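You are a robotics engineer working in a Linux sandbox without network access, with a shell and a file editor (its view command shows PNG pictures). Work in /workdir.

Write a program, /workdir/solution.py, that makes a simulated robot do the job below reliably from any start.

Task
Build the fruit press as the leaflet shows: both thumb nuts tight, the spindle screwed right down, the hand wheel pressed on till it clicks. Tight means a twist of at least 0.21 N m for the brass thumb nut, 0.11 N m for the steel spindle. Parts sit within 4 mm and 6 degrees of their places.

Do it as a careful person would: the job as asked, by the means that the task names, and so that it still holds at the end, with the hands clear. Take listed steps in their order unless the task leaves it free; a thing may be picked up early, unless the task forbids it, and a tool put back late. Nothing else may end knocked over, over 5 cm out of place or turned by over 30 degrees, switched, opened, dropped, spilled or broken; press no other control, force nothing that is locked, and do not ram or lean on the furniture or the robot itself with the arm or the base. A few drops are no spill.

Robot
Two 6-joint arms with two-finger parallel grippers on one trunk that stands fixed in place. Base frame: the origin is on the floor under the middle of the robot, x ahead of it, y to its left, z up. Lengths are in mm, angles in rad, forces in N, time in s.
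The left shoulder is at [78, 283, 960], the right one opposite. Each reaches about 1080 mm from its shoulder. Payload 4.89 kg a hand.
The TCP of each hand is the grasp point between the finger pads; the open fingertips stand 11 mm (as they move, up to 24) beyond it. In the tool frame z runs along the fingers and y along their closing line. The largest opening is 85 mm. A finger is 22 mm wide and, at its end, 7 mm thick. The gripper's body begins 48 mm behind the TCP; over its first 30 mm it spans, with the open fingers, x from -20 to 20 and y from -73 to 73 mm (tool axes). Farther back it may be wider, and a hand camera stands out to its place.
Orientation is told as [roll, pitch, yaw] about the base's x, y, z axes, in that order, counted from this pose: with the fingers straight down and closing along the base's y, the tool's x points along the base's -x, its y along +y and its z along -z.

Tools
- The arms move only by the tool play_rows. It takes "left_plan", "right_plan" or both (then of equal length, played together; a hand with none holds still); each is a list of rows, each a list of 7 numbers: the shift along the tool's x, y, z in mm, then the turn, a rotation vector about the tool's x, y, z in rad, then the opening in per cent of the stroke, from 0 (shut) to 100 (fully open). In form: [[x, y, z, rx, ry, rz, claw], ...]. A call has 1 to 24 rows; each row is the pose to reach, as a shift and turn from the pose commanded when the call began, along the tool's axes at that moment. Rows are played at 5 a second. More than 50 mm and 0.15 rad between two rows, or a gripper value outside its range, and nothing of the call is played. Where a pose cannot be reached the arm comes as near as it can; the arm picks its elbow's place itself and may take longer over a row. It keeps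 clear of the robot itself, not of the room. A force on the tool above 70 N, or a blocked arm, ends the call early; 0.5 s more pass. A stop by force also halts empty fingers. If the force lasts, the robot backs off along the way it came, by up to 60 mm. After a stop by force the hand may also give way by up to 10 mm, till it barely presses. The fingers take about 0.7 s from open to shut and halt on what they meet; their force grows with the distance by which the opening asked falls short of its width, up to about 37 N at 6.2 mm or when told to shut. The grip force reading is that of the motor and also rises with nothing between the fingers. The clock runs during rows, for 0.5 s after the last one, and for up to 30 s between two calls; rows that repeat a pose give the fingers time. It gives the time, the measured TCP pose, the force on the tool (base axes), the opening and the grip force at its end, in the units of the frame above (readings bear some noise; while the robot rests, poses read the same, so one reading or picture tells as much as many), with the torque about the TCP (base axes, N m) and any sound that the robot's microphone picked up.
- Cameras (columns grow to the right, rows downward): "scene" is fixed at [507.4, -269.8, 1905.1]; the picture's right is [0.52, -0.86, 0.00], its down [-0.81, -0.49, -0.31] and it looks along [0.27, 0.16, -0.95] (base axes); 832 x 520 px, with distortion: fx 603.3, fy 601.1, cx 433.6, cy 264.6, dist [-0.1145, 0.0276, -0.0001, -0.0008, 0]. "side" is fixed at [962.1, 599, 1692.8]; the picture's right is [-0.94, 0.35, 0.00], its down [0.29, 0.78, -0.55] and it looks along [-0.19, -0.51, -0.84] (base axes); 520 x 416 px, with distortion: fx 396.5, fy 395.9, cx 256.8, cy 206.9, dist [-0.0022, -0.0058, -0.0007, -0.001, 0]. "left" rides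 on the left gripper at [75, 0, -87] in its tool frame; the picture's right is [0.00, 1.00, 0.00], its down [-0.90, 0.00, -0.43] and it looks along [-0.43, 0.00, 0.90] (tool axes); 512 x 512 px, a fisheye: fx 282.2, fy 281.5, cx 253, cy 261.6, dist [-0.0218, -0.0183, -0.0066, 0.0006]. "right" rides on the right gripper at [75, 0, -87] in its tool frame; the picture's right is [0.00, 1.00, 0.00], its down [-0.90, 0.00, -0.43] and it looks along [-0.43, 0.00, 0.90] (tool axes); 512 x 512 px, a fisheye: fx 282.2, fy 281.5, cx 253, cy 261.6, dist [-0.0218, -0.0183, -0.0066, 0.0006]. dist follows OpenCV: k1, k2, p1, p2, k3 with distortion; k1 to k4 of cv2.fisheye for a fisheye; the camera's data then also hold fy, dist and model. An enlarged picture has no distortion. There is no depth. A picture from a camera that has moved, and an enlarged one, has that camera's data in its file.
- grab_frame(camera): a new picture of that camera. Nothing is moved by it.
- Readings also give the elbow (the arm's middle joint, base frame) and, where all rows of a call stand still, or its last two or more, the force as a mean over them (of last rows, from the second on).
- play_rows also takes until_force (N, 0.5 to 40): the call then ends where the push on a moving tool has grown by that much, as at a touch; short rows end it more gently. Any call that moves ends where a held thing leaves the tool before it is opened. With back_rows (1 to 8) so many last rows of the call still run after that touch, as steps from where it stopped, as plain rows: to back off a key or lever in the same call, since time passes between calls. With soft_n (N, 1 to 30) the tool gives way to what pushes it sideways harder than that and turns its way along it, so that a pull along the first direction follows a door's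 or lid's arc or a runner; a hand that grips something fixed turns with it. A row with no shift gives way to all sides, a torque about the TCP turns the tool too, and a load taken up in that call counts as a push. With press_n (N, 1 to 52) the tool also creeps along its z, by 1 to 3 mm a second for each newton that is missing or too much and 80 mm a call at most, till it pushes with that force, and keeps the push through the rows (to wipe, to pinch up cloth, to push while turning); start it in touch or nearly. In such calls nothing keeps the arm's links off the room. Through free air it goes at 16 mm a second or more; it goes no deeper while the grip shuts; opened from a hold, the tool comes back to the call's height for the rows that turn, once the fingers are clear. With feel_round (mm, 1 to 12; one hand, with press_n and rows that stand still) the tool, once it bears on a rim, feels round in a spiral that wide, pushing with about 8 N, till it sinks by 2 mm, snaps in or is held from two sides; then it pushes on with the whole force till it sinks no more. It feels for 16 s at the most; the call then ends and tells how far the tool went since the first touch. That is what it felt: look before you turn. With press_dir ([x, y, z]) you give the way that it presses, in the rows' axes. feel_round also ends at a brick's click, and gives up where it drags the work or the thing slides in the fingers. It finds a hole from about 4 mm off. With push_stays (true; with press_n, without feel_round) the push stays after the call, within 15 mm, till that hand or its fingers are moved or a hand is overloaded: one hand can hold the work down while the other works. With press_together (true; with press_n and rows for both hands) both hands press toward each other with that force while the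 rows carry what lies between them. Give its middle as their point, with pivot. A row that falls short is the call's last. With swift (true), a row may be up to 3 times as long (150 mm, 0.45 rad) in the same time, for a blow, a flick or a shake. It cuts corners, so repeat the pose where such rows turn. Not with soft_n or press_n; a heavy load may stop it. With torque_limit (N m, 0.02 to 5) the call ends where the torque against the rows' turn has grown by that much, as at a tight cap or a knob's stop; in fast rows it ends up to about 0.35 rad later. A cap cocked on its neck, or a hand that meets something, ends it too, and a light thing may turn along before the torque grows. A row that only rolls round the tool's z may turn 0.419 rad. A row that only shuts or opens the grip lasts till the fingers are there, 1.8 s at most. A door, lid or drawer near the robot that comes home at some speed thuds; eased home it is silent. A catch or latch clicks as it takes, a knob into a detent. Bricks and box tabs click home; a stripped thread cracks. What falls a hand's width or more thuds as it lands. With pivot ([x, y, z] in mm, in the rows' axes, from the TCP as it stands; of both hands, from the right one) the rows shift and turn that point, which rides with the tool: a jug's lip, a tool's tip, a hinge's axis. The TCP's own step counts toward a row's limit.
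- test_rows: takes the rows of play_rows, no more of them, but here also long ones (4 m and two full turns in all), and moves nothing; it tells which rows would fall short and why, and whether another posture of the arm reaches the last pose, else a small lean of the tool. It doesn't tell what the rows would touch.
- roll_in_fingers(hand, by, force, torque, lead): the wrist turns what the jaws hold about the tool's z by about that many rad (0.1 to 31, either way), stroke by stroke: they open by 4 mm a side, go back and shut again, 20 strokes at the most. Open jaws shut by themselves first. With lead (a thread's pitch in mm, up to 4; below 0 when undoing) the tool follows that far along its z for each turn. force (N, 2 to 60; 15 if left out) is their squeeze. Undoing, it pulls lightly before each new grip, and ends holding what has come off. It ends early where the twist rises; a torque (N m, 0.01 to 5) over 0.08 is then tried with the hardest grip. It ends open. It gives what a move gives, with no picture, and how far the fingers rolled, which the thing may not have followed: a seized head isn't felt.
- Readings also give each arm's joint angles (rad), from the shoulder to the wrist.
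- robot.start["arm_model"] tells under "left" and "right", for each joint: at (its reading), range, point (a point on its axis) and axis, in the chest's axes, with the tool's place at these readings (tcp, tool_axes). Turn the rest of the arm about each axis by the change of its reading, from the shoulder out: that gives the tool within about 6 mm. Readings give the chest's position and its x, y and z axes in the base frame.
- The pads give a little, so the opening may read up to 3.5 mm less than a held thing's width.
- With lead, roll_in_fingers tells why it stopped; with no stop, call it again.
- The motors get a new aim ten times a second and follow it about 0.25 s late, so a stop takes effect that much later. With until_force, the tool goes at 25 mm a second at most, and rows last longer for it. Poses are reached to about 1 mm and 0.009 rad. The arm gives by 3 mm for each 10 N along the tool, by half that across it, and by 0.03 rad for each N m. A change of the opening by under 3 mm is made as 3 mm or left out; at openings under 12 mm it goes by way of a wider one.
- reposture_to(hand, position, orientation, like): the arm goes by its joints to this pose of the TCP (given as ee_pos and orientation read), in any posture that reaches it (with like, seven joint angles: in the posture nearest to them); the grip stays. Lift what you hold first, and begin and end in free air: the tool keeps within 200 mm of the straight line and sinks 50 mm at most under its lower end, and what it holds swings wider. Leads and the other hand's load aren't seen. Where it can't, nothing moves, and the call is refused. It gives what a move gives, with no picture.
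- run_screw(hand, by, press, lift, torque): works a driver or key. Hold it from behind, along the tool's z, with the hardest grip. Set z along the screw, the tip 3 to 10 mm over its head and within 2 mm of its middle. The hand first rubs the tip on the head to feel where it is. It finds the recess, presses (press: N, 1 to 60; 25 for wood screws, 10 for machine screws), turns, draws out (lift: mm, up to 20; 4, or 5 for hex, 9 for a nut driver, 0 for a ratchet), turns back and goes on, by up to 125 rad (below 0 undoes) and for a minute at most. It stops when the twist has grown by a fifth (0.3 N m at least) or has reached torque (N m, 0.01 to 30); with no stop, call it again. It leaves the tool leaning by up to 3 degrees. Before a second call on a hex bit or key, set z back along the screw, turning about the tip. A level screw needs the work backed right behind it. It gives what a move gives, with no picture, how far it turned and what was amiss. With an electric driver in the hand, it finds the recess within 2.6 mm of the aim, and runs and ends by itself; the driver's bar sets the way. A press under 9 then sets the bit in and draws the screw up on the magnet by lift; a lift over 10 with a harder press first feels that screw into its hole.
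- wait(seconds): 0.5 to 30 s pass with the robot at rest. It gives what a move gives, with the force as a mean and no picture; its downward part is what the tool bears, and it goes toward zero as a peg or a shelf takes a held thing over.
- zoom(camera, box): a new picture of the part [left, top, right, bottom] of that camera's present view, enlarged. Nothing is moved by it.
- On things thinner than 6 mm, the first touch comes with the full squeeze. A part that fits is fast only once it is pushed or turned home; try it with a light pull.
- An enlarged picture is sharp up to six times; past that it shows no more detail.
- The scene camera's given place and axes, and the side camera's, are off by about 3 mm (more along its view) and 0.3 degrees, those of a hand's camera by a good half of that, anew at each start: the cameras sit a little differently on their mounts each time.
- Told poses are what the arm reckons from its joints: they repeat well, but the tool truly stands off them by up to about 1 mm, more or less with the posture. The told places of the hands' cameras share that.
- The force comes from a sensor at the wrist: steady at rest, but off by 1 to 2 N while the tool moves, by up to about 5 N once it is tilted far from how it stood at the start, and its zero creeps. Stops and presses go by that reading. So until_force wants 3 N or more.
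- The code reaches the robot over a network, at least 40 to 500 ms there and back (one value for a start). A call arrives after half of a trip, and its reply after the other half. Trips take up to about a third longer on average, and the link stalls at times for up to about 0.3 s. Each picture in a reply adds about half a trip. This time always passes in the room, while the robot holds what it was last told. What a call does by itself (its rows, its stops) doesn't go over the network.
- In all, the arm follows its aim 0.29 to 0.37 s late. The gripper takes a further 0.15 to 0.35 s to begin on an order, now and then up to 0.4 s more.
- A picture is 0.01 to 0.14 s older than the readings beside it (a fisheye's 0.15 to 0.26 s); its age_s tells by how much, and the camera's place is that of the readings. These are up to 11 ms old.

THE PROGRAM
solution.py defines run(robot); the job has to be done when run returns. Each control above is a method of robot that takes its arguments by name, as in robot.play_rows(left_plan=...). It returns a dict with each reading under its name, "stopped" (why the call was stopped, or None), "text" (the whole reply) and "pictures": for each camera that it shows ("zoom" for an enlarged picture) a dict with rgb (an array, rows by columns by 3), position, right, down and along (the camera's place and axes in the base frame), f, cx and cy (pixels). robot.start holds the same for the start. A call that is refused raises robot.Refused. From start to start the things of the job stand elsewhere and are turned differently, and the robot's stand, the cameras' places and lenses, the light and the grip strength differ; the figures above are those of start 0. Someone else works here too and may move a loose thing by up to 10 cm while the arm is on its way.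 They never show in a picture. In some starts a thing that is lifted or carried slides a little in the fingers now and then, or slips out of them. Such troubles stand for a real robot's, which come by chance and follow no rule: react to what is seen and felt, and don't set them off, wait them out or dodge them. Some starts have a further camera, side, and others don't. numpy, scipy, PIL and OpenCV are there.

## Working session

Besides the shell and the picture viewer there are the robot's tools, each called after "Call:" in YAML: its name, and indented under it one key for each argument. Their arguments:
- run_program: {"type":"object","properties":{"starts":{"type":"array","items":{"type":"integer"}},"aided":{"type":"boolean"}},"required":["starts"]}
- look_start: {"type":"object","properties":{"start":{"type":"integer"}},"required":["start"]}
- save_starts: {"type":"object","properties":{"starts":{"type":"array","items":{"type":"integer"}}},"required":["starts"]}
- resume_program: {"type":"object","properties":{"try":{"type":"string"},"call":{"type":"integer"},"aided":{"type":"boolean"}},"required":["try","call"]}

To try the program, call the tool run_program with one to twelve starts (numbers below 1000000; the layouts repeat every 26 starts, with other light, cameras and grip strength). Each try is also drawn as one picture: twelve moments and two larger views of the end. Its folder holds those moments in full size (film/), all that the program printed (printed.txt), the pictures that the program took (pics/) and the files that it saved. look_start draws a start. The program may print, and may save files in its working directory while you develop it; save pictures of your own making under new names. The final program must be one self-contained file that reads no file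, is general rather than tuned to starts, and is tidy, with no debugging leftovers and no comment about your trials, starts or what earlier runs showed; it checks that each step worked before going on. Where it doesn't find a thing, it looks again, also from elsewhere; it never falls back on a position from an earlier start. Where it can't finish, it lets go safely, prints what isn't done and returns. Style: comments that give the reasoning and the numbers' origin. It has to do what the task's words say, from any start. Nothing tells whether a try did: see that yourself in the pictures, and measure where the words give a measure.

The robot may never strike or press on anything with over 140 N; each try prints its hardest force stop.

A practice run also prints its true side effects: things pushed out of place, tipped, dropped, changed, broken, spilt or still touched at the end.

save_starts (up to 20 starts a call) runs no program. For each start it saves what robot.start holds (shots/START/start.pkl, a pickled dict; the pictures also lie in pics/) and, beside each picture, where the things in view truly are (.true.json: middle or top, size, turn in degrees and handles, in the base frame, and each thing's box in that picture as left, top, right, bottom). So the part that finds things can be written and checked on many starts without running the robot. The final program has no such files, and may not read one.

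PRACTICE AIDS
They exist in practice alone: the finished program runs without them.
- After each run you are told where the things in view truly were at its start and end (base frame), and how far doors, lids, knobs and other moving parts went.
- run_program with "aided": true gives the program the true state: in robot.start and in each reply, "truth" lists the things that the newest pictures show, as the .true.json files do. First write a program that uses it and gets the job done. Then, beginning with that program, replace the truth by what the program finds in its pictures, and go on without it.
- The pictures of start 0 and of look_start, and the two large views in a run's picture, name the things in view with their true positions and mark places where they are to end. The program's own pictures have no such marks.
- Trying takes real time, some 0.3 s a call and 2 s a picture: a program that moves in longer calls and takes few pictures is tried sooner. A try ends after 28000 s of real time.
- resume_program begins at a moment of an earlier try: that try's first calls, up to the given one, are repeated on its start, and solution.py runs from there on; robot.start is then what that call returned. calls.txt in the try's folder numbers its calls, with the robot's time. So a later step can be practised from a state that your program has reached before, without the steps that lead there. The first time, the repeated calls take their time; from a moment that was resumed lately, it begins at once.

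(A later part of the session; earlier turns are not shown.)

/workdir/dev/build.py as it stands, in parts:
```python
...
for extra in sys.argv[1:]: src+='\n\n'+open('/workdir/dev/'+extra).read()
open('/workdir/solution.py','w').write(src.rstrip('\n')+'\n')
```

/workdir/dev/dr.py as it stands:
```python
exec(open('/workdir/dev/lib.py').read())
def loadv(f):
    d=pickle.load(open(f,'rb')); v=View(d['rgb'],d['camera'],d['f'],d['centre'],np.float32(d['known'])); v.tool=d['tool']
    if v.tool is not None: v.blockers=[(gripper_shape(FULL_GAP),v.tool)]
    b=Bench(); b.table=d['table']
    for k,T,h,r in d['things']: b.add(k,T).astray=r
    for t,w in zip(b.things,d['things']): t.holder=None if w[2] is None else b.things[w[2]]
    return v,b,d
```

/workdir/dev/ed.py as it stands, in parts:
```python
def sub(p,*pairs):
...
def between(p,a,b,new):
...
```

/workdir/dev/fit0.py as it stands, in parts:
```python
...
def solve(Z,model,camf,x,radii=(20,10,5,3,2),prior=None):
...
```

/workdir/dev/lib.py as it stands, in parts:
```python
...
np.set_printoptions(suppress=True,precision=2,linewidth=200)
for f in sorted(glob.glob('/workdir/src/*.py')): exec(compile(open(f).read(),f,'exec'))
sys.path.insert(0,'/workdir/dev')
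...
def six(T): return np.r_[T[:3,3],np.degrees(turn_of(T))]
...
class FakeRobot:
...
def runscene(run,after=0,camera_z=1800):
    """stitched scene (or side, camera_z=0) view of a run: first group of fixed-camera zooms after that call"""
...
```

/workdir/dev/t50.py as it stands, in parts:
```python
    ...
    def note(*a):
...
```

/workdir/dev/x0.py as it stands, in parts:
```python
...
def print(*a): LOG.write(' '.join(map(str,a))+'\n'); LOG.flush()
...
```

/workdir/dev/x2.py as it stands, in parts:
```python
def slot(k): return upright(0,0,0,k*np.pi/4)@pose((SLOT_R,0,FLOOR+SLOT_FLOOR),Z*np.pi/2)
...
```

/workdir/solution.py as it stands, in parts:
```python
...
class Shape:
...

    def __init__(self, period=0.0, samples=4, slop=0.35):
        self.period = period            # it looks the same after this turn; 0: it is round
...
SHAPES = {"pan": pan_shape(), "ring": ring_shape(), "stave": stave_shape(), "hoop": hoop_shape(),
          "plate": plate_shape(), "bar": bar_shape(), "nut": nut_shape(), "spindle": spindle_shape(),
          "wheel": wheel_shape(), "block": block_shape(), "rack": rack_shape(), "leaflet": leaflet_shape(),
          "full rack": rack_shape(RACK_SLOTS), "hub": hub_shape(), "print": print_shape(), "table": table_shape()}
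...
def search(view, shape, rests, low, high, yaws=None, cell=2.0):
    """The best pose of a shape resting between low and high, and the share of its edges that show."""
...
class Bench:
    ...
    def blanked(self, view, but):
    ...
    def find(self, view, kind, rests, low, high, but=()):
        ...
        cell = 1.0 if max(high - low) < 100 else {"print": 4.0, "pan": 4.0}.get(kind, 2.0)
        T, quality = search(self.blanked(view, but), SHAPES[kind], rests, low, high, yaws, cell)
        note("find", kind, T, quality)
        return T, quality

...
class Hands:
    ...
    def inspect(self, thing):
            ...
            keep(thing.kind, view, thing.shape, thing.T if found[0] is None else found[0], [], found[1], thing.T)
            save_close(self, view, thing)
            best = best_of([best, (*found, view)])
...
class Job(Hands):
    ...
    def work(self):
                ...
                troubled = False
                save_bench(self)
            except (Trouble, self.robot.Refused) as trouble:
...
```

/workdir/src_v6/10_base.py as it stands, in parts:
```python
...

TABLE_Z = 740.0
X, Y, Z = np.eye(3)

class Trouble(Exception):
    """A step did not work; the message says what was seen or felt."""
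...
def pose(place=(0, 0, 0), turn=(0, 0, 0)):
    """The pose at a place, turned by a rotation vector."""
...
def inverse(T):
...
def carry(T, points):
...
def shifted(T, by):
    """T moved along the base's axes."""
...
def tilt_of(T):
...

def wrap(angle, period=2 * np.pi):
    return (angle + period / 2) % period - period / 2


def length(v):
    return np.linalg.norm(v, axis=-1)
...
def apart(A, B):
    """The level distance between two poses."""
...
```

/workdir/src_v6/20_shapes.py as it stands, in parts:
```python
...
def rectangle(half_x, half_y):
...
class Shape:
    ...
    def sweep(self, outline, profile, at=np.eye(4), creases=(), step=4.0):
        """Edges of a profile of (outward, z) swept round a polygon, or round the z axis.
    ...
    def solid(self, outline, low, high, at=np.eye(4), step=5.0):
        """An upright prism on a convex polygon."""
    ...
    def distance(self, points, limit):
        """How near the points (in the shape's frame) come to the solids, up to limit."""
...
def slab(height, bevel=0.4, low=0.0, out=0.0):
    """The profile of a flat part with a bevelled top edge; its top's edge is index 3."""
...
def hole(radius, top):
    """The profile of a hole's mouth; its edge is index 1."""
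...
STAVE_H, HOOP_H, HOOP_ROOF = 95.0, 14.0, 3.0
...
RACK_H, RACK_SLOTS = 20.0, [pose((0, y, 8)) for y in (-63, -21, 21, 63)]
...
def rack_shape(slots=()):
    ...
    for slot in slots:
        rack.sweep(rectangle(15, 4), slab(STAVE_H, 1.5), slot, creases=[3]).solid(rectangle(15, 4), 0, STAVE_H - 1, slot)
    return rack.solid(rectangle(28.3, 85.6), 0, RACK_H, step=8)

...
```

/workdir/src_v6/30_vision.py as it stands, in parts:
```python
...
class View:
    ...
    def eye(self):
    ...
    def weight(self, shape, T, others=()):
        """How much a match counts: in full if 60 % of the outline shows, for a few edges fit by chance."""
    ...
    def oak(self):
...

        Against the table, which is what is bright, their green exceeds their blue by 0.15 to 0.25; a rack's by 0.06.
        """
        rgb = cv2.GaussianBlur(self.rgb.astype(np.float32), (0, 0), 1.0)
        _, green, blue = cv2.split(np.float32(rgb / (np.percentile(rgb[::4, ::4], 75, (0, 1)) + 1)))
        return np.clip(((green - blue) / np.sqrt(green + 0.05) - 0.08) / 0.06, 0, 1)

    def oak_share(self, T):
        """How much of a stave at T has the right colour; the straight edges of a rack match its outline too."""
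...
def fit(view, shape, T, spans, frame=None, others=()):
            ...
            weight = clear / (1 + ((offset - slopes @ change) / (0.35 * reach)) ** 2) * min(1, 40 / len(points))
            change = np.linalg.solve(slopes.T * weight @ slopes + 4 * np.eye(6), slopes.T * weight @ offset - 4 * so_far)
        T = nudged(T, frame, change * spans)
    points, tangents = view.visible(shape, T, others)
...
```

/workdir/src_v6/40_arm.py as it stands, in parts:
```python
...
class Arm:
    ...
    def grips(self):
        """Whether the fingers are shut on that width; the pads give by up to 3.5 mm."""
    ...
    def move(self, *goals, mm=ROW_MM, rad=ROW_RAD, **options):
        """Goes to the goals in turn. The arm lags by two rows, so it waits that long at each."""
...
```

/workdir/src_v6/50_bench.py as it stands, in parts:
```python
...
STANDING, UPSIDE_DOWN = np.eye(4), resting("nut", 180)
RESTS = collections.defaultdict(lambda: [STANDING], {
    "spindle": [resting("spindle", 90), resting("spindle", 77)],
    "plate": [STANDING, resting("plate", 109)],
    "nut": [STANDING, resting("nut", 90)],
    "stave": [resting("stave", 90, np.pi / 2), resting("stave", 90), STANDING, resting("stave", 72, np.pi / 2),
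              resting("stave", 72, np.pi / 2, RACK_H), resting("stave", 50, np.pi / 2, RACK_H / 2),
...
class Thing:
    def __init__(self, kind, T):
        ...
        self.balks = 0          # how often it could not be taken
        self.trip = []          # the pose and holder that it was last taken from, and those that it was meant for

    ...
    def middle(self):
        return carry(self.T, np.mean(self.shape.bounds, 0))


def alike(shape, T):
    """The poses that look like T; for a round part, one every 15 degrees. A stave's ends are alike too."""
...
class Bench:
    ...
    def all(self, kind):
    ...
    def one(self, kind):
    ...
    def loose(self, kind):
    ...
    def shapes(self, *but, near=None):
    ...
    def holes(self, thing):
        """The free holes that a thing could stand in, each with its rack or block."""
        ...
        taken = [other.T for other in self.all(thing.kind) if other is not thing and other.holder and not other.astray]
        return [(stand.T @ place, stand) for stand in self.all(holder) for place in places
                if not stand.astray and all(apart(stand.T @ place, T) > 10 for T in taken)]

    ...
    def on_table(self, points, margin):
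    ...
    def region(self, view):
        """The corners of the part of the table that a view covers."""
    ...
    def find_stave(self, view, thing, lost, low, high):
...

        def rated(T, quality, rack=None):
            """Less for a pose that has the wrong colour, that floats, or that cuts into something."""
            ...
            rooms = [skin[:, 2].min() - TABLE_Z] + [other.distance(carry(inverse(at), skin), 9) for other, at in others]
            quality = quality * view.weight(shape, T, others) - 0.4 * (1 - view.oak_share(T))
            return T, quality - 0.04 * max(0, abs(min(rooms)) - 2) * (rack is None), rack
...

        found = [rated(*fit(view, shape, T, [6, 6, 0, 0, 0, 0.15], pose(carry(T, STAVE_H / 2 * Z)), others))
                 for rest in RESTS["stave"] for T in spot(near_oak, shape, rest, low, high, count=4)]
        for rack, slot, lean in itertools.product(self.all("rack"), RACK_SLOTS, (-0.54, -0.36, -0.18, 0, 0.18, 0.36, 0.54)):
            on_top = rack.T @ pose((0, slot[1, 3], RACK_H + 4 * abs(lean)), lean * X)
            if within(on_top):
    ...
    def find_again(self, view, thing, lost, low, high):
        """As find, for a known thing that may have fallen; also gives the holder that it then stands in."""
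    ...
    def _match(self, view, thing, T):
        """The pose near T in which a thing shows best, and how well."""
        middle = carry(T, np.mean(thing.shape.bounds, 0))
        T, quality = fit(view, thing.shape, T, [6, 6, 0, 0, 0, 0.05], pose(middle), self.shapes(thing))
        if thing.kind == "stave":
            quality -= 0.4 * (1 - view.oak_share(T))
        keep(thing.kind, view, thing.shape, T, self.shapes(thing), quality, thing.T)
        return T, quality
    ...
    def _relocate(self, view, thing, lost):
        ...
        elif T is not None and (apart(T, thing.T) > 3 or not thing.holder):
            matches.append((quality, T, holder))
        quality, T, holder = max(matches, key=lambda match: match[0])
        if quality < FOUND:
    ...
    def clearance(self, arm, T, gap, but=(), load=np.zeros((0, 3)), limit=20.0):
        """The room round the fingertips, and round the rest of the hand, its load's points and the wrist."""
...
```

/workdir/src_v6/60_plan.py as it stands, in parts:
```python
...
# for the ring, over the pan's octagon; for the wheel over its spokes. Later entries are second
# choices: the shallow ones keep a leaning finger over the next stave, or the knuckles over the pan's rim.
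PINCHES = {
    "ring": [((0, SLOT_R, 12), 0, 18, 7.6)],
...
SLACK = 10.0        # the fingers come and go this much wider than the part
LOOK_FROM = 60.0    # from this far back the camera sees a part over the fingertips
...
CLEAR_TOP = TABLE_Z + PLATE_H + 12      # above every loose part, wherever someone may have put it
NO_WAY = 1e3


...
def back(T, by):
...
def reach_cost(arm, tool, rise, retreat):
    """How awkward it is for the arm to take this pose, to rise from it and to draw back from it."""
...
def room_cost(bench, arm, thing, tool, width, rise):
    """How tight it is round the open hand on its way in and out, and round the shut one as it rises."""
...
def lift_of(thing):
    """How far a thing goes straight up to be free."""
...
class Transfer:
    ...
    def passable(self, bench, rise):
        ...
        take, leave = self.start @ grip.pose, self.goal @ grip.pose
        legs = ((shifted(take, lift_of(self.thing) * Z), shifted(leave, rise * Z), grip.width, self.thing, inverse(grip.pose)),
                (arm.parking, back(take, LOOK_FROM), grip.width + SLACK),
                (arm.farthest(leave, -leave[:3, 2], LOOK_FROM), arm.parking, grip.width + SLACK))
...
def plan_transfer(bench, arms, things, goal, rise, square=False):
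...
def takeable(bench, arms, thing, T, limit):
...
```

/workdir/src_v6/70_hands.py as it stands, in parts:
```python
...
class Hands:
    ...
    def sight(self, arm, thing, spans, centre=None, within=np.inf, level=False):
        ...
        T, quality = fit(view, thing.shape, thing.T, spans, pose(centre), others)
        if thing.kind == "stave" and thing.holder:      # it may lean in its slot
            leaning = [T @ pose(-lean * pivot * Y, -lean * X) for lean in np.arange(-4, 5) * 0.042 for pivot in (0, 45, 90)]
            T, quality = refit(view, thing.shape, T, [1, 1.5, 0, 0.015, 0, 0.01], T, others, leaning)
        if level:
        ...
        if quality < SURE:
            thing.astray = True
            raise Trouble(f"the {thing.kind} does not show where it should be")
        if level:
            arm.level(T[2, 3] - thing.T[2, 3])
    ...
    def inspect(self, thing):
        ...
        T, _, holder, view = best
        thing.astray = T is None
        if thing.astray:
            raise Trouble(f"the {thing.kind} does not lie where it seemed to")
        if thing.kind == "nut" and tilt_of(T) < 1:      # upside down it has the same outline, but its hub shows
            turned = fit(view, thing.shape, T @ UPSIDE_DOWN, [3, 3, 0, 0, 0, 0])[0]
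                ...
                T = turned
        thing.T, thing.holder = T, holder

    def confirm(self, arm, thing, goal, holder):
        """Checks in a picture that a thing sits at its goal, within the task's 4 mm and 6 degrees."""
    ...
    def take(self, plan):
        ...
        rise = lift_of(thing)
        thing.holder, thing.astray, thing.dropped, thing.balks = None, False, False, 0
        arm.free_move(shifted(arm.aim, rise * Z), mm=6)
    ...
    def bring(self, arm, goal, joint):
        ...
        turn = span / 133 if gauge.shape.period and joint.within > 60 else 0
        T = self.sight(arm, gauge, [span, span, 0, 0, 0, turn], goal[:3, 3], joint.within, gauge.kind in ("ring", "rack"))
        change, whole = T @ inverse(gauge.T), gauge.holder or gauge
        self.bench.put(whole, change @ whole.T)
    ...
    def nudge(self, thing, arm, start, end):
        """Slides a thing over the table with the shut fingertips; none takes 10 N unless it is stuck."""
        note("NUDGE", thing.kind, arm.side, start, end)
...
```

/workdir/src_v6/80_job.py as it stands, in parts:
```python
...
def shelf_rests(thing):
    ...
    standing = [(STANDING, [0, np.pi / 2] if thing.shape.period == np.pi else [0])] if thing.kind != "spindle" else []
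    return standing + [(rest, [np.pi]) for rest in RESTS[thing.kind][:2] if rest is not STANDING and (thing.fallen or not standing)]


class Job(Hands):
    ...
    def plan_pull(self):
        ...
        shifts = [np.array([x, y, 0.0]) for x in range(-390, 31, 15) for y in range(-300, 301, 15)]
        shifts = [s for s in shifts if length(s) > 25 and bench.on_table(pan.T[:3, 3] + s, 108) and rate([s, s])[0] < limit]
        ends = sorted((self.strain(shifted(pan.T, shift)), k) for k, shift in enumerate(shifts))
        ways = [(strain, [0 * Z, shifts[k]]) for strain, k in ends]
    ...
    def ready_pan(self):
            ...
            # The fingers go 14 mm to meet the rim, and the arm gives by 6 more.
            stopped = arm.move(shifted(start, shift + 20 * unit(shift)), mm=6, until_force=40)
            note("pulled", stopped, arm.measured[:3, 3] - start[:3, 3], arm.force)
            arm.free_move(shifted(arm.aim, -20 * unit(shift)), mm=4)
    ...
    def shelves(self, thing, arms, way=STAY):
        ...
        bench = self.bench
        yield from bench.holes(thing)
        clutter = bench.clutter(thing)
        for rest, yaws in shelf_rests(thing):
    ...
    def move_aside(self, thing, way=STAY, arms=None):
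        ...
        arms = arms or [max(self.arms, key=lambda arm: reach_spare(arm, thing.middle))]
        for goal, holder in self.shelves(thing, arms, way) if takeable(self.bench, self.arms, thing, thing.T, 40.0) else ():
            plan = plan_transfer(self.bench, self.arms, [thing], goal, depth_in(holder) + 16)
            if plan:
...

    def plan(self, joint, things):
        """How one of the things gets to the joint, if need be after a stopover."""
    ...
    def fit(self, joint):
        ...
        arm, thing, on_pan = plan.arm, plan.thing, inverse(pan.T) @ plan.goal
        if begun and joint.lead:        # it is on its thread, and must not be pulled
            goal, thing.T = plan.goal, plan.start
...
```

View /workdir/dbg/m.png

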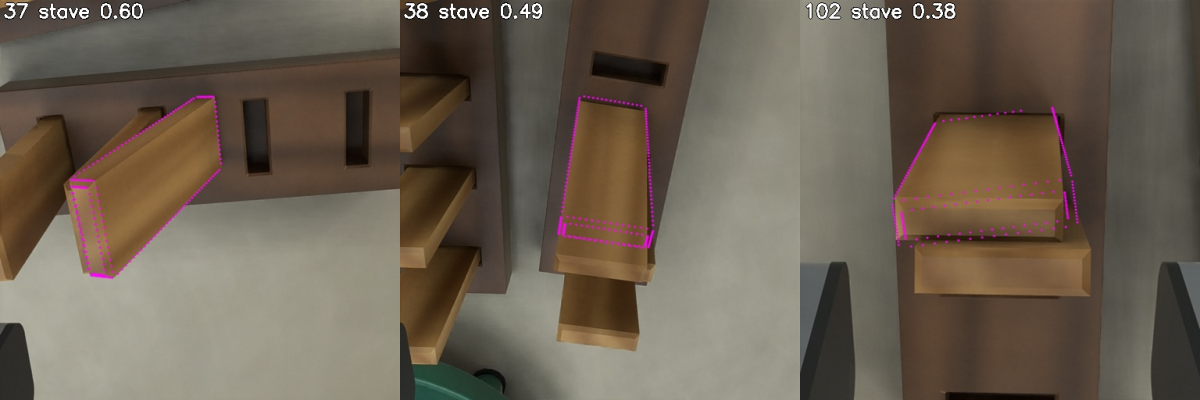

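```bash
cd /workdir && python3 - <<'EOF'
exec(open('dev/ed.py').read())
sub('30_vision.py',
('''        Against the table, which is what is bright, their green exceeds their blue by 0.15 to 0.25; a rack's by 0.06.
        """''','''        Against the table, which is what is bright, their green exceeds their blue by 0.15 to 0.25; a rack's by 0.06.
        Where a stave glares it is pale, but as bright as the table and still redder by 0.13.
        """'''),
('''        _, green, blue = cv2.split(np.float32(rgb / (np.percentile(rgb[::4, ::4], 75, (0, 1)) + 1)))
        return np.clip(((green - blue) / np.sqrt(green + 0.05) - 0.08) / 0.06, 0, 1)
''','''        red, green, blue = cv2.split(np.float32(rgb / (np.percentile(rgb[::4, ::4], 75, (0, 1)) + 1)))
        plain = ((green - blue) / np.sqrt(green + 0.05) - 0.08) / 0.06
        glaring = np.minimum((red - blue - 0.05) / 0.05, (red - 0.85) / 0.12)
        return np.clip(np.maximum(plain, glaring), 0, 1)
'''))
sub('50_bench.py',
('''        self.trip = []  ''','''        self.misses = []        # where its middle seemed to be, but a closer look did not find it
        self.trip = []  '''),
('''        return carry(self.T, np.mean(self.shape.bounds, 0))

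''','''        return self.middle_at(self.T)

    def middle_at(self, T):
        return carry(T, np.mean(self.shape.bounds, 0))

    def doubt(self, view, T):
        """What a match of a stave at T loses for the wrong colour, and for each look there that was in vain."""
        vain = sum(length(self.middle_at(T) - miss) < 12 for miss in self.misses)
        return 0.4 * (1 - view.oak_share(T)) + 0.15 * vain * (view.tool is None)

    def missed(self, why):
        self.astray = True
        self.misses.append(self.middle)
        return Trouble(f"the {self.kind} {why}")

'''),
('''quality * view.weight(shape, T, others) - 0.4 * (1 - view.oak_share(T))''','''quality * view.weight(shape, T, others) - thing.doubt(view, T)'''),
('''        middle = carry(T, np.mean(thing.shape.bounds, 0))
        T, quality = fit(view, thing.shape, T, [6, 6, 0, 0, 0, 0.05], pose(middle), self.shapes(thing))
        if thing.kind == "stave":
            quality -= 0.4 * (1 - view.oak_share(T))
''','''        T, quality = fit(view, thing.shape, T, [6, 6, 0, 0, 0, 0.05], pose(thing.middle_at(T)), self.shapes(thing))
        if thing.kind == "stave":
            quality -= thing.doubt(view, T)
'''),
('''            matches.append((quality, T, holder))
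''','''            # A rack that still shows in its place is not to be taken for its twin.
            matches.append((quality - 0.15 * (thing.kind == "rack" and apart(T, thing.T) > 50), T, holder))
'''),
('''        return [(stand.T @ place, stand) for stand in self.all(holder) for place in places
''','''        return [(stand.T @ place, stand) for stand in self.all(holder) for place in places
'''))
sub('70_hands.py',
('''            thing.astray = True
            raise Trouble(f"the {thing.kind} does not show where it should be")
''','''            raise thing.missed("does not show where it should be")
'''),
('''        thing.astray = T is None
        if thing.astray:
            raise Trouble(f"the {thing.kind} does not lie where it seemed to")
''','''        if T is None:
            raise thing.missed("does not lie where it seemed to")
'''),
('''        thing.T, thing.holder = T, holder

''','''        thing.T, thing.holder, thing.astray = T, holder, False
        skin = carry(T, thing.shape.skin)
        for prop in self.bench.loose("stave"):      # one that it leans on is pushed over by its slot's 8 degrees
            if prop is not thing and tilt_of(prop.T) < 0.05 and prop.shape.distance(carry(inverse(prop.T), skin), 2) < 2:
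                prop.T = prop.T @ pose(turn=0.14 * np.sign(carry(inverse(prop.T), thing.middle)[1]) * X)

'''),
('''thing.holder, thing.astray, thing.dropped, thing.balks = None, False, False, 0''','''thing.holder, thing.astray, thing.dropped, thing.balks, thing.misses = None, False, False, 0, []'''))
between('80_job.py','    def plan(self, joint, things):','        if begun and joint.lead','''    def plan(self, joint, begun):
        """How a part gets to the joint, if need be after a stopover. One that is already begun leaves no choice."""
        for _ in range(5):
            things, goal = begun or self.choice(self.bench.loose(joint.kind)), self.bench.one("pan").T @ joint.place
            plan = plan_transfer(self.bench, self.arms, things, goal, joint.rise, square=joint.run > 0)
            if plan:
                note("PLAN", joint.kind, plan.arm.side, plan.grip.lean, plan.grip.width)
                return plan
            self.move_aside(things[0], arms=self.arms)
        raise Trouble(f"no hand can bring the {joint.kind} to its place")

    def fit(self, joint):
        pan = self.bench.one("pan")
        if joint.kind == "hoop":
            self.check_staves()
        # An attempt that was broken off may have left its part in the joint.
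        begun = [thing for thing in self.bench.loose(joint.kind) if length((thing.T - pan.T @ joint.place)[:3, 3]) < 16]
        plan = self.plan(joint, begun)
        arm, thing, on_pan = plan.arm, plan.thing, inverse(pan.T) @ plan.goal
''')
sub('80_job.py',('''        yield from bench.holes(thing)
''','''        yield from (hole for hole in bench.holes(thing) if not thing.holder or apart(hole[0], thing.T) > 10)
'''))
EOF
grep -n "begun" src/80_job.py | head -3; ls runs/029_start144/close* runs/029_start165/close*; grep -n "misses" src/*.py | wc -l
```

```text
358:    def plan(self, joint, begun):
359:        """How a part gets to the joint, if need be after a stopover. One that is already begun leaves no choice."""
361:            things, goal = begun or self.choice(self.bench.loose(joint.kind)), self.bench.one("pan").T @ joint.place
runs/029_start144/close124.pkl
runs/029_start144/close148.pkl
runs/029_start144/close172.pkl
runs/029_start144/close173.pkl
runs/029_start144/close174.pkl
runs/029_start144/close198.pkl
runs/029_start144/close199.pkl
runs/029_start144/close200.pkl
runs/029_start144/close224.pkl
runs/029_start144/close225.pkl
runs/029_start144/close226.pkl
runs/029_start144/close250.pkl
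runs/029_start144/close251.pkl
runs/029_start144/close252.pkl
runs/029_start144/close276.pkl
runs/029_start144/close277.pkl
runs/029_start144/close278.pkl
runs/029_start144/close302.pkl
runs/029_start144/close303.pkl
runs/029_start144/close304.pkl
runs/029_start144/close33.pkl
runs/029_start144/close52.pkl
runs/029_start144/close91.pkl
runs/029_start165/close155.pkl
runs/029_start165/close180.pkl
runs/029_start165/close181.pkl
runs/029_start165/close203.pkl
runs/029_start165/close258.pkl
runs/029_start165/close28.pkl
runs/029_start165/close45.pkl
runs/029_start165/close74.pkl
4
```

```bash
cd /workdir && cat > dev/t57.py <<'EOF'
exec(open('/workdir/dev/dr.py').read())
v,b,d=loadv('/workdir/runs/029_start144/close148.pkl'); th=b.things[d['index']]
m=th.middle[:2]; T,q,h=b.find_again(v,th,[th],m-40,m+40); th.T,th.holder=T,h
print(six(T),th.middle,[(t.kind,t.middle.round()) for t in b.things if length(t.middle-th.middle)<150])
job=Job(FakeRobot(144%26)); job.bench=b; arm=job.arms[0]
for g in grips('stave',True):
    for V in alike(th.shape,th.T):
        tool=V@g.pose; c=reach_cost(arm,tool,lift_of(th),LOOK_FROM)
        r=[np.round(b.clearance(arm,P,gap,(th,),limit=12.),1).tolist() for P,gap in [(back(tool,by),g.width+SLACK) for by in (0,15)]]
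        if c<40 and g.width==30 and r[0][0]>-1:
            print(g.width,int(np.degrees(g.lean)),g.pose[:3,3].round(),'%.1f'%c,r, '%.1f'%room_cost(b,arm,th,tool,30,12))
EOF
python3 dev/t57.py | head -30; timeout 500 python3 dev/t52.py 29 170:37 144:91
```

```text
[764.7  337.3  744.    89.99   1.13   1.13] [765.89 289.82 744.  ] [('rack', array([899., 232., 750.])), ('rack', array([815., 222., 750.])), ('stave', array([766., 290., 744.])), ('bar', array([690., 293., 750.]))]
30 -45 [ 0. 20. 90.] 0.5 [[0.5, 12.0], [11.1, 12.0]] 1000.0
30 45 [ -0. -20.  90.] 0.3 [[0.5, 12.0], [11.1, 12.0]] 1000.0
170 stave q0.60 [892. 217. 808.] tilt 19 FAIL 21s
144 stave q0.72 [768. 202. 748.] tilt 85 PUT[690. 293.] t0-l0w28z26 FAIL FAIL 18s
```

```bash
cd /workdir && cat > dev/t56.py <<'EOF'
exec(open('/workdir/dev/dr.py').read())
v,b,d=loadv('/workdir/runs/029_start170/close37.pkl'); th=b.things[d['index']]
job=Job(FakeRobot(170%26)); job.bench=b; arm=job.arms[0]
class H:
    def look(s,*a): return v
job.hover=lambda *a:H()
job.inspect(th)
nb=min((s for s in b.all('stave') if s is not th),key=lambda s:length(s.middle-th.middle)); print(six(th.T),nb.middle, nb.shape.distance(carry(inverse(nb.T)@th.T,th.shape.skin),20))
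for t in (th,):
  for g in grips('stave',False):
    for V in alike(t.shape,t.T):
        tool=V@g.pose; c=reach_cost(arm,tool,lift_of(t),LOOK_FROM)
        r=[np.round(b.clearance(arm,P,gap,(t,),limit=12.),1).tolist() for P,gap in [(back(tool,by),g.width+SLACK) for by in (0,15)]+[(shifted(tool,12*Z),g.width)]]
        if c<40 and r[0][0]>0.5: print(g.width,int(np.degrees(g.lean)),g.pose[:3,3].round(),'%.1f'%c,r)
p=plan_transfer(b,job.arms,[th],b.holes(th)[0][0],28); print(p and (p.grip.lean,p.grip.pose[:3,3]))
EOF
python3 dev/t56.py | head -30
```

```text
[903.91 249.76 747.72  -0.37 -15.35 172.3 ] [895.56 210.1  795.5 ] 15.931677560148717
30 0 [-0. -0. 92.] 0.8 [[8.7, 7.4], [7.4, 12.0], [9.0, 11.1]]
30 0 [-0. -0. 92.] 0.8 [[8.7, 7.4], [7.4, 12.0], [9.0, 11.1]]
30 0 [-0.  9. 92.] 0.8 [[1.0, 0.9], [0.9, 12.0], [1.4, 9.5]]
30 0 [-0.  9. 92.] 0.8 [[12.0, 11.2], [12.0, 12.0], [12.0, 12.0]]
30 0 [ 0.  9. 92.] 0.8 [[1.0, 0.9], [0.9, 12.0], [1.4, 9.5]]
30 0 [ 0.  9. 92.] 0.8 [[12.0, 11.2], [12.0, 12.0], [12.0, 12.0]]
30 -14 [ 0.  3. 94.] 1.2 [[5.2, 3.5], [3.5, 11.9], [7.2, 9.3]]
30 -14 [ 0.  3. 94.] 0.6 [[10.0, 12.0], [11.3, 12.0], [10.0, 12.0]]
30 -14 [ 0. 12. 94.] 1.3 [[1.0, 0.9], [0.9, 10.6], [0.0, 7.8]]
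30 -14 [ 0. 12. 94.] 0.6 [[12.0, 12.0], [12.0, 12.0], [12.0, 12.0]]
30 -14 [-0.  6. 94.] 0.6 [[1.2, 5.2], [2.5, 12.0], [1.1, 12.0]]
30 -14 [-0.  6. 94.] 1.1 [[12.0, 6.2], [9.3, 12.0], [12.0, 12.0]]
30 14 [-0. -3. 94.] 0.7 [[10.0, 12.0], [11.3, 12.0], [10.0, 12.0]]
30 14 [-0. -3. 94.] 1.3 [[5.2, 3.5], [3.5, 11.9], [7.2, 9.3]]
30 14 [-0.  6. 94.] 0.7 [[1.2, 5.2], [2.5, 12.0], [1.1, 12.0]]
30 14 [-0.  6. 94.] 1.2 [[12.0, 6.2], [9.3, 12.0], [12.0, 12.0]]
30 14 [ 0. 12. 94.] 1.4 [[1.0, 0.9], [0.9, 10.6], [0.0, 7.8]]
30 14 [ 0. 12. 94.] 0.7 [[12.0, 12.0], [12.0, 12.0], [12.0, 12.0]]
30 -29 [ 0.  7. 94.] 2.6 [[2.2, 0.9], [0.9, 6.2], [4.3, 5.7]]
30 -29 [ 0.  7. 94.] 0.5 [[8.6, 12.0], [12.0, 12.0], [8.2, 12.0]]
30 -29 [ 0. 16. 94.] 3.0 [[1.0, 0.9], [0.9, 8.5], [-1.4, 4.3]]
30 -29 [ 0. 16. 94.] 0.6 [[12.0, 12.0], [12.0, 12.0], [12.0, 12.0]]
30 -29 [-0.  2. 94.] 0.5 [[1.0, 9.9], [4.8, 12.0], [-0.6, 12.0]]
30 -29 [-0.  2. 94.] 2.2 [[11.0, 1.9], [3.8, 7.8], [11.7, 9.3]]
30 29 [-0. -7. 94.] 0.6 [[8.6, 12.0], [12.0, 12.0], [8.2, 12.0]]
30 29 [-0. -7. 94.] 2.7 [[2.2, 0.9], [0.9, 6.2], [4.3, 5.7]]
30 29 [-0.  2. 94.] 0.6 [[1.0, 9.9], [4.8, 12.0], [-0.6, 12.0]]
30 29 [-0.  2. 94.] 2.3 [[11.0, 1.9], [3.8, 7.8], [11.7, 9.3]]
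30 29 [ 0. 16. 94.] 3.1 [[1.0, 0.9], [0.9, 8.5], [-1.4, 4.3]]
```

```bash
cd /workdir && sed -i 's/^job.inspect(th)/th.dropped=True; job.inspect(th)/' dev/t56.py && python3 dev/t56.py | awk 'NR==1 || /^30 (0|-14|-29) / || /^\(|None/' | head -20
```

```text
[893.61 232.53 762.96  -1.86 -28.53 170.6 ] [894.74 203.53 795.04] 0.01278074673520635
30 0 [-0.  9. 92.] 0.9 [[1.9, 12.0], [1.9, 12.0], [5.2, 12.0]]
30 0 [ 0.  9. 92.] 0.9 [[1.9, 12.0], [1.9, 12.0], [5.2, 12.0]]
30 -14 [ 0. 12. 94.] 0.6 [[1.4, 12.0], [4.3, 12.0], [3.0, 12.0]]
30 -14 [-0.  6. 94.] 1.7 [[1.3, 11.7], [1.3, 12.0], [6.5, 12.0]]
(np.float64(0.0), array([ 0.  ,  9.  , 91.81]))
```

```bash
cd /workdir && cat > dev/t58.py <<'EOF'
exec(open('/workdir/dev/lib.py').read())
ims=[]
for run,call,s in (('029_start169',90,169),('029_start169',248,169),('029_start170',90,170),('029_start165',100,165),('029_start166',100,166),('029_start171',283,171)):
    v=runscene(run,call)
    calls=sorted(int(f.split('bench')[1][:-4]) for f in glob.glob(f'/workdir/runs/{run}/bench*.pkl')); c=[c for c in calls if c<call][-1]
    ns=dict(globals()); exec(open('/workdir/dev/dbg.py').read(),ns); job=Job(FakeRobot(s%26)); ns['load_bench'](job,pickle.load(open(f'/workdir/runs/{run}/bench{c}.pkl','rb'))); b=job.bench
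    v.camera=shifted(v.camera,job.scene_error)
    if s==169 and call==90:
        th=min(b.loose('stave'),key=lambda t:length(t.middle-[845,279,795])); t0=time.time()
        T,q,h=b.find_again(v,th,[th],*b.region(v)); print(th.middle_at(T),np.degrees(tilt_of(T)),q,time.time()-t0)
    im=np.uint8(np.clip(v.rgb[:,:,::-1],0,255)).copy(); im[...,0]=np.maximum(im[...,0],np.uint8(255*v.oak)); ims.append(cv2.resize(im,(600,400),interpolation=cv2.INTER_AREA))
cv2.imwrite('/workdir/dbg/m.png',np.vstack([np.hstack(ims[i:i+2]) for i in range(0,len(ims),2)]))
EOF
python3 dev/t58.py
```

```text
[903.08 207.01 758.02] 72.0 0.5213411228619323 9.18136191368103
```

View /workdir/dbg/m.png

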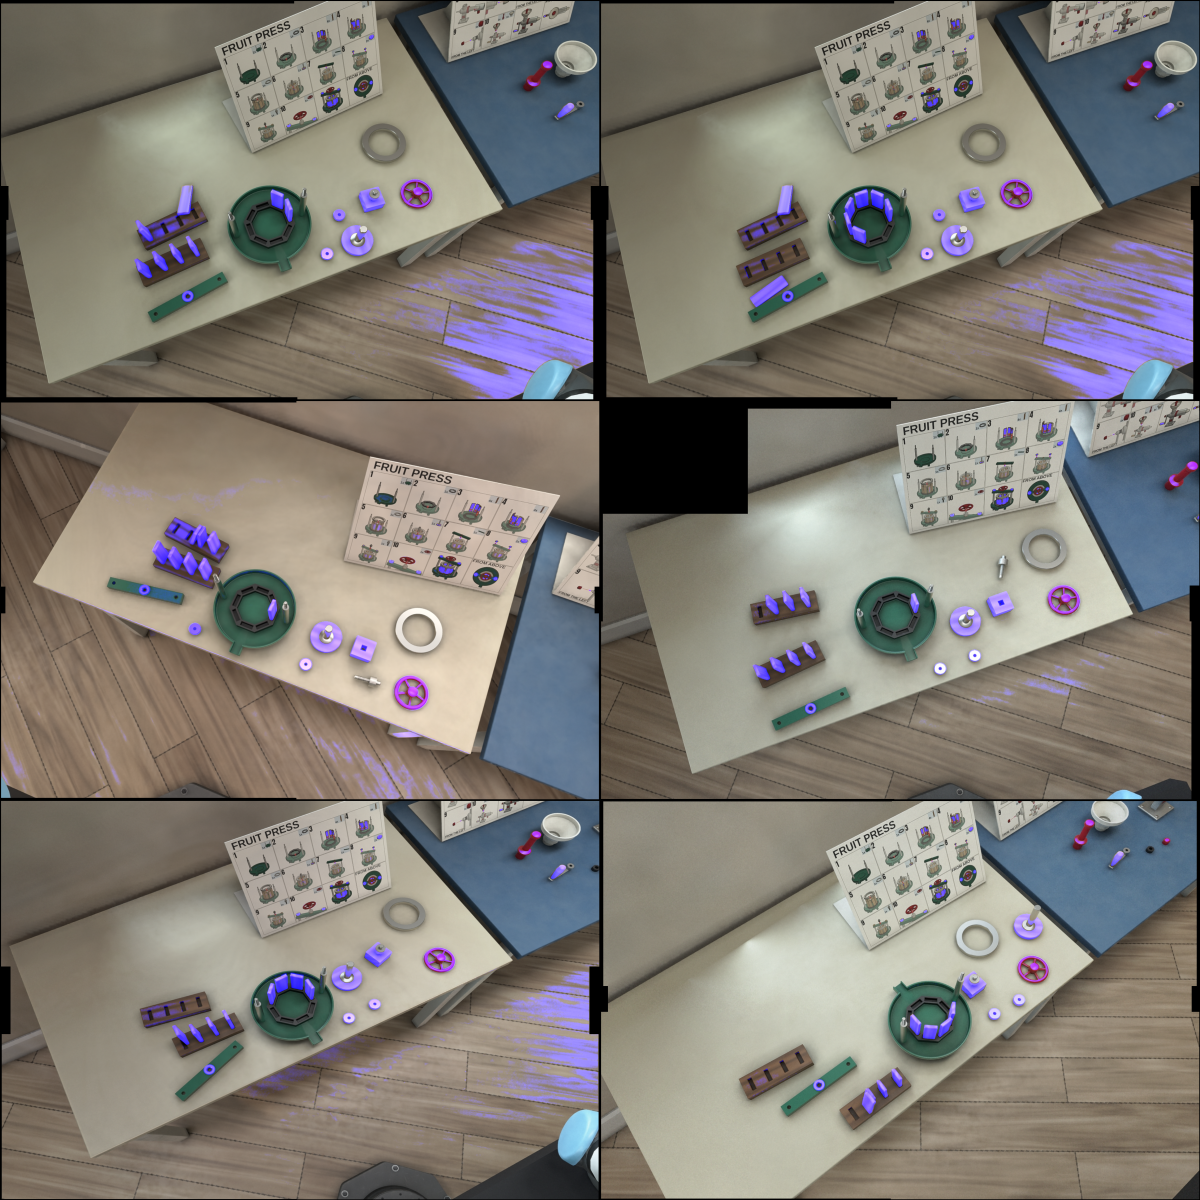

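```bash
cd /workdir && cat > dev/final.py <<'EOF'
"""Builds the final solution.py: src without the development lines."""
import ast,glob,sys
src=''.join(open(f).read() for f in sorted(glob.glob('/workdir/src/*.py')))
drop=set()
for n in ast.walk(ast.parse(src)):
    if isinstance(n,(ast.Expr,ast.Assign)) and isinstance(n.value,ast.Call) and getattr(n.value.func,'id','') in ('note','keep','save_bench','save_close','spy'):
        drop|=set(range(n.lineno,n.end_lineno+1))
src='\n'.join(l for k,l in enumerate(src.split('\n'),1) if k not in drop).rstrip('\n')+'\n'
for a,b in [('''        T, quality = search(self.blanked(view, but), SHAPES[kind], rests, low, high, yaws, cell)
        return T, quality
''','''        return search(self.blanked(view, but), SHAPES[kind], rests, low, high, yaws, cell)
''')]:
    assert src.count(a)==1,a
    src=src.replace(a,b)
tree=ast.parse(src)
for k,l in enumerate(src.split('\n'),1):
    if len(l)>120: print('long',k,len(l),l.strip()[:70])
names=[n.id for n in ast.walk(tree) if isinstance(n,ast.Name) and isinstance(n.ctx,ast.Load)]+[n.attr for n in ast.walk(tree) if isinstance(n,ast.Attribute) and isinstance(n.ctx,ast.Load)]
for f in ast.walk(tree):
    if isinstance(f,ast.FunctionDef):
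        loads={n.id for n in ast.walk(f) if isinstance(n,ast.Name) and isinstance(n.ctx,ast.Load)}
        for v in {n.id for n in ast.walk(f) if isinstance(n,ast.Name) and isinstance(n.ctx,ast.Store)}|{a.arg for a in f.args.args}:
            if v not in loads and v not in('_','self'): print('unused local',f.name,v)
    if isinstance(f,(ast.FunctionDef,ast.ClassDef)) and f.name not in names and f.name not in('run','__init__'): print('unused',f.name)
for n in ast.walk(tree):
    if isinstance(n,ast.Attribute) and isinstance(n.ctx,ast.Store) and n.attr not in names: print('unused attr',n.attr)
for n in tree.body:
    if isinstance(n,ast.Assign):
        for t in ast.walk(n):
            if isinstance(t,ast.Name) and isinstance(t.ctx,ast.Store) and t.id not in names: print('unused global',t.id)
    if isinstance(n,(ast.Import,ast.ImportFrom)):
        for a in n.names:
            if (a.asname or a.name) not in names: print('unused import',a.name)
open(sys.argv[1] if len(sys.argv)>1 else '/workdir/solution.py','w').write(src)
print(len(src.split('\n')),'lines')
EOF
python3 dev/final.py dbg/final.py
```

```text
long 360 121 rack.sweep(rectangle(15, 4), slab(STAVE_H, 1.5), slot, creases=[3]).so
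long 750 121 change = np.linalg.solve(slopes.T * weight @ slopes + 4 * np.eye(6), s
long 1195 124 for rack, slot, lean in itertools.product(self.all("rack"), RACK_SLOTS
long 1463 127 legs = ((shifted(take, lift_of(self.thing) * Z), shifted(leave, rise *
long 1640 124 leaning = [T @ pose(-lean * pivot * Y, -lean * X) for lean in np.arang
long 1707 121 if prop is not thing and tilt_of(prop.T) < 0.05 and prop.shape.distanc
long 1775 122 T = self.sight(arm, gauge, [span, span, 0, 0, 0, turn], goal[:3, 3], j
long 1947 132 return standing + [(rest, [np.pi]) for rest in RESTS[thing.kind][:2] i
long 2080 124 shifts = [s for s in shifts if length(s) > 25 and bench.on_table(pan.T
long 2180 124 for goal, holder in self.shelves(thing, arms, way) if takeable(self.be
unused wrap
unused local ready_pan stopped
2303 lines
```

```bash
cd /workdir && python3 - <<'EOF'
exec(open('dev/ed.py').read())
sub('10_base.py',
('''def wrap(angle, period=2 * np.pi):
    return (angle + period / 2) % period - period / 2


''',''),
('TABLE_Z = 740.0\n','TABLE_Z = 740.0     # the table\'s height over the floor, as the cameras and a touch both give it\n'))
sub('20_shapes.py',
('''        rack.sweep(rectangle(15, 4), slab(STAVE_H, 1.5), slot, creases=[3]).solid(rectangle(15, 4), 0, STAVE_H - 1, slot)
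''','''        rack.sweep(rectangle(15, 4), slab(STAVE_H, 1.5), slot, creases=[3])
        rack.solid(rectangle(15, 4), 0, STAVE_H - 1, slot)
'''))
sub('30_vision.py',
('''            change = np.linalg.solve(slopes.T * weight @ slopes + 4 * np.eye(6), slopes.T * weight @ offset - 4 * so_far)
''','''            pull = slopes.T * weight @ offset - 4 * so_far      # a span counts as two standard deviations
            change = np.linalg.solve(slopes.T * weight @ slopes + 4 * np.eye(6), pull)
'''))
sub('50_bench.py',
('''        for rack, slot, lean in itertools.product(self.all("rack"), RACK_SLOTS, (-0.54, -0.36, -0.18, 0, 0.18, 0.36, 0.54)):
''','''        for rack, slot, lean in itertools.product(self.all("rack"), RACK_SLOTS, np.arange(-3, 4) * 0.18):
'''),
('''        def rated(T, quality, rack=None):''','''        def rated(T, quality, rack=None):'''),
('''        found = [rated(*fit(view, shape, T, [6, 6, 0''','''        # It may lie; it may stand on a rack, leaning on a neighbour; or it may have dropped into a slot.
        found = [rated(*fit(view, shape, T, [6, 6, 0'''))
sub('60_plan.py',
('''# choices: the shallow ones keep a leaning finger over the next stave, or the knuckles over the pan's rim.
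''','''# choices: those off the middle keep a pad clear of a post or of the next stave, the shallow ones keep
# a leaning finger over that stave, or the knuckles over the pan's rim.
'''),
('''NO_WAY = 1e3
''','''# Costs only rank the choices. A lean of 30 degrees costs about 1; so do 20 mm of spare reach, 2 mm of room round
# the fingertips, and 8 mm round the rest of the hand, whose shape is known less well. From 40 on a way is refused.
NO_WAY = 1e3
'''),
('''        legs = ((shifted(take, lift_of(self.thing) * Z), shifted(leave, rise * Z), grip.width, self.thing, inverse(grip.pose)),
''','''        lifted = shifted(take, lift_of(self.thing) * Z)
        legs = ((lifted, shifted(leave, rise * Z), grip.width, self.thing, inverse(grip.pose)),
'''))
sub('70_hands.py',
('''        if thing.kind == "stave" and thing.holder:      # it may lean in its slot
            leaning = [T @ pose(-lean * pivot * Y, -lean * X) for lean in np.arange(-4, 5) * 0.042 for pivot in (0, 45, 90)]
''','''        if thing.kind == "stave" and thing.holder:      # it may lean in its slot, and the fit holds to any height of it
            leaning = [T @ pose(-lean * height * Y, -lean * X)
                       for lean in np.arange(-4, 5) * 0.042 for height in (0, 45, 90)]
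'''),
('''            if prop is not thing and tilt_of(prop.T) < 0.05 and prop.shape.distance(carry(inverse(prop.T), skin), 2) < 2:
''','''            touches = prop is not thing and prop.shape.distance(carry(inverse(prop.T), skin), 3) < 2
            if touches and tilt_of(prop.T) < 0.05:
'''),
('''        T = self.sight(arm, gauge, [span, span, 0, 0, 0, turn], goal[:3, 3], joint.within, gauge.kind in ("ring", "rack"))
''','''        level = gauge.kind in ("ring", "rack")
        T = self.sight(arm, gauge, [span, span, 0, 0, 0, turn], goal[:3, 3], joint.within, level)
'''),
('''        """Slides a thing over the table with the shut fingertips; none takes 10 N unless it is stuck."""''',
'''        """Slides a thing over the table with the shut fingertips; no part takes 10 N unless it is stuck."""'''))
sub('80_job.py',
('''    return standing + [(rest, [np.pi]) for rest in RESTS[thing.kind][:2] if rest is not STANDING and (thing.fallen or not standing)]
''','''    lying = [(rest, [np.pi]) for rest in RESTS[thing.kind][:2] if rest is not STANDING]
    return standing + lying if thing.fallen or not standing else standing
'''),
('''        shifts = [s for s in shifts if length(s) > 25 and bench.on_table(pan.T[:3, 3] + s, 108) and rate([s, s])[0] < limit]
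''','''        shifts = [shift for shift in shifts if length(shift) > 25 and bench.on_table(pan.T[:3, 3] + shift, 108)
                  and rate([shift, shift])[0] < limit]
'''),
('''        for goal, holder in self.shelves(thing, arms, way) if takeable(self.bench, self.arms, thing, thing.T, 40.0) else ():
''','''        free = takeable(self.bench, self.arms, thing, thing.T, 40.0)
        for goal, holder in self.shelves(thing, arms, way) if free else ():
'''),
('''            stopped = arm.move(shifted(start, shift''','''            arm.move(shifted(start, shift'''),
('note("pulled", stopped,','note("pulled", arm.reply["stopped"],'))
EOF
grep -n "wrap(" src/*.py dev/dbg.py dev/x*.py | head -3; python3 dev/final.py dbg/final.py; grep -n -i "trial\|start 0\|run \|seen in\|earlier\|debug\|note(\|keep(" dbg/final.py | cut -c1-160
```

```text
2312 lines
142:                normal = np.repeat(sides, [len(run) for run in runs], 0)
472:    """What edge_field gives on edges that run along these 2-D tangents."""
567:        """The picture laid flat on the plane at height z, with where it is known; rows run along y."""
1996:        """Views of the table, each taken only when the earlier ones did not show everything."""
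2060:                    spare = reach_spare(arm, top + (50 if joint.run else 10) * Z, T[:3, :3] @ along)
2160:                trial = Thing(thing.kind, bench.table @ upright(x, y, 0, yaw) @ rest)
2161:                outline = carry(trial.T, thing.shape.skin[::7])
2165:                        spare = min(reach_spare(arm, trial.middle + 60 * Z) for arm in arms)
2167:                        places.append((room + min(spare, 40) - apart(trial.T, thing.T) / 20, trial.T))
2247:            plan = plan_transfer(self.bench, self.arms, things, goal, joint.rise, square=joint.run > 0)
2268:        goal, joint.part = shifted(goal, -joint.run * Z), thing
```

```bash
cd /workdir && sed -i 's/\btrial\b/laid/g' src/80_job.py && grep -hE "NUDGE|nudged|TROUBLE|PLAN aside|INJECT|STRAIGHTEN" runs/029_start167/log.txt | cut -c1-130 | tail -14; echo; for s in 147 168; do grep -B4 -A12 "shut to 0" runs/029_start$s/log.txt | grep -E "see|gripped|find|TROUBLE" | cut -c1-140; done
```

```text
#218 TROUBLE the left arm was stopped on its way: stopped in row 5 (left hand): the held thing left the tool; the commanded pose i
#257 INJECT stave 4
#259 TROUBLE the stave slipped out of the fingers
#326 INJECT hoop 4
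#329 TROUBLE the hoop slipped out of the fingers
#345 TROUBLE the stave sits 6.1 mm off its place
#362 TROUBLE the fingers shut to 0 mm on the stave
#411 STRAIGHTEN 0.09
#437 NUDGE plate right [739.5, -164.2, 769.1, -58.0, 140.0, 15.5] [784.7, -209.4, 769.1, -58.0, 140.0, 15.5]
#441 nudged None [0.3, -1.5, 3.6]
#443 TROUBLE no hand could get round the plate
#556 INJECT spindle 4
#557 TROUBLE the spindle slipped out of the fingers
#572 PLAN aside spindle right 0.79 26 [718.5, -328.7, 746.0, 0.0, 0.0, -9.6]

#19 see 2 nut 0.73 [682.4, -59.6, 740.0, 0.0, 0.0, -15.0] d [0.2, -1.2, 0.0, 0.0, 0.0, -0.0] 
#22 gripped 0.00 [-0.3, 0.4, -0.1]
#22 TROUBLE the fingers shut to 0 mm on the nut
#33 find nut [723.6, -132.3, 740.0, 0.0, 0.0, 0.0] 0.87
#34 see 4 ring 0.70 [892.4, -216.0, 740.4, 0.0, 0.0, 8.5] d [-0.3, -0.6, 0.4, 0.0, 0.0, 0.0] 
#37 gripped 0.00 [0.1, 0.3, 0.2]
#37 TROUBLE the fingers shut to 0 mm on the ring
#48 find ring [955.2, -244.6, 740.0, 0.0, 0.0, 8.9] 0.72
```

View /workdir/runs/029_start167/film.png

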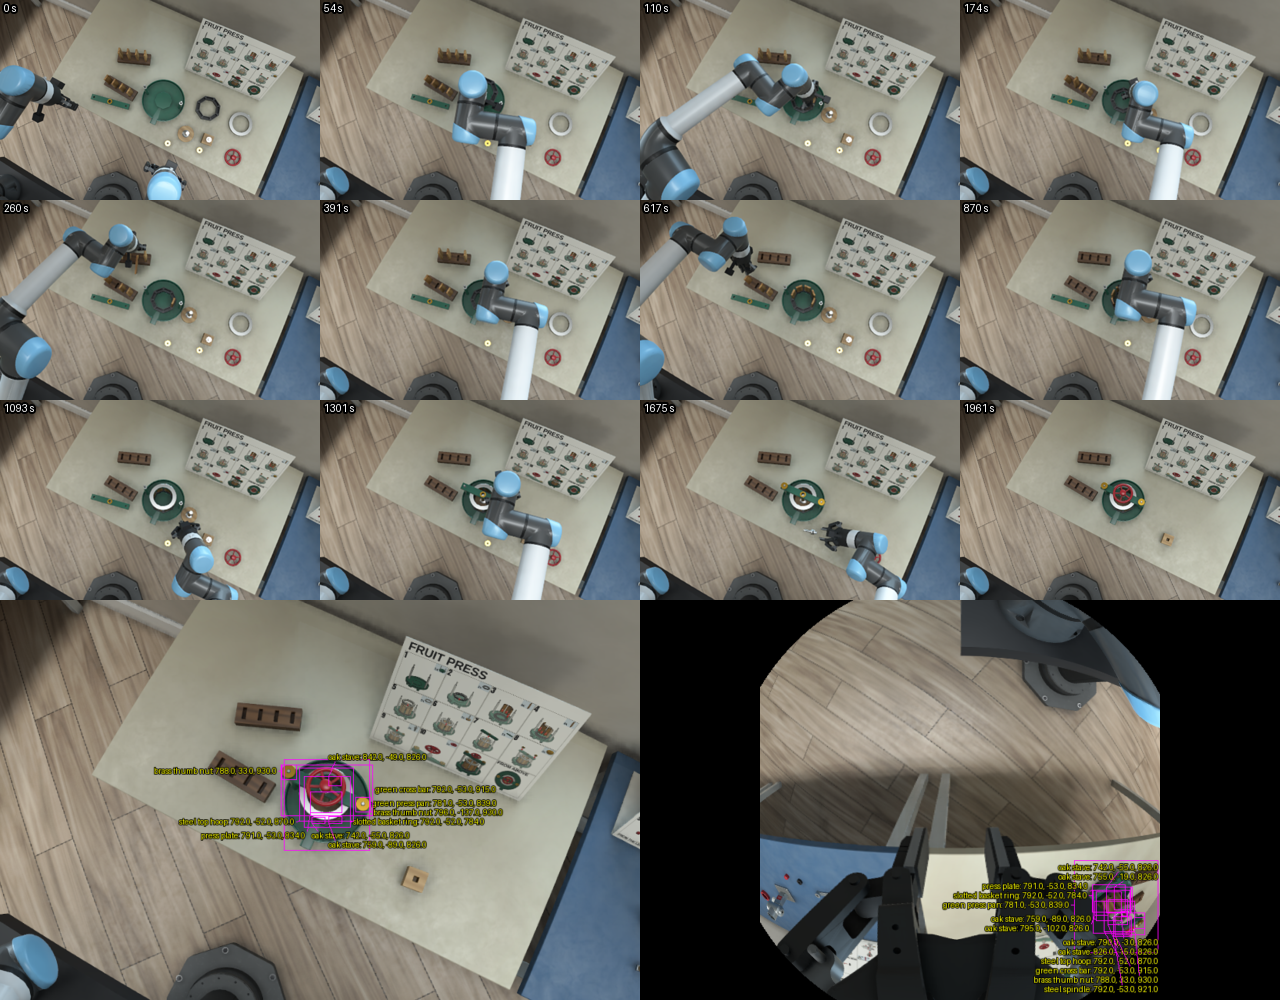

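```bash
cd /workdir && python3 dev/final.py && python3 -c "import solution" && cp -r src src_v7 && cp solution.py dbg/final_v7.py
```

```text
2312 lines
```

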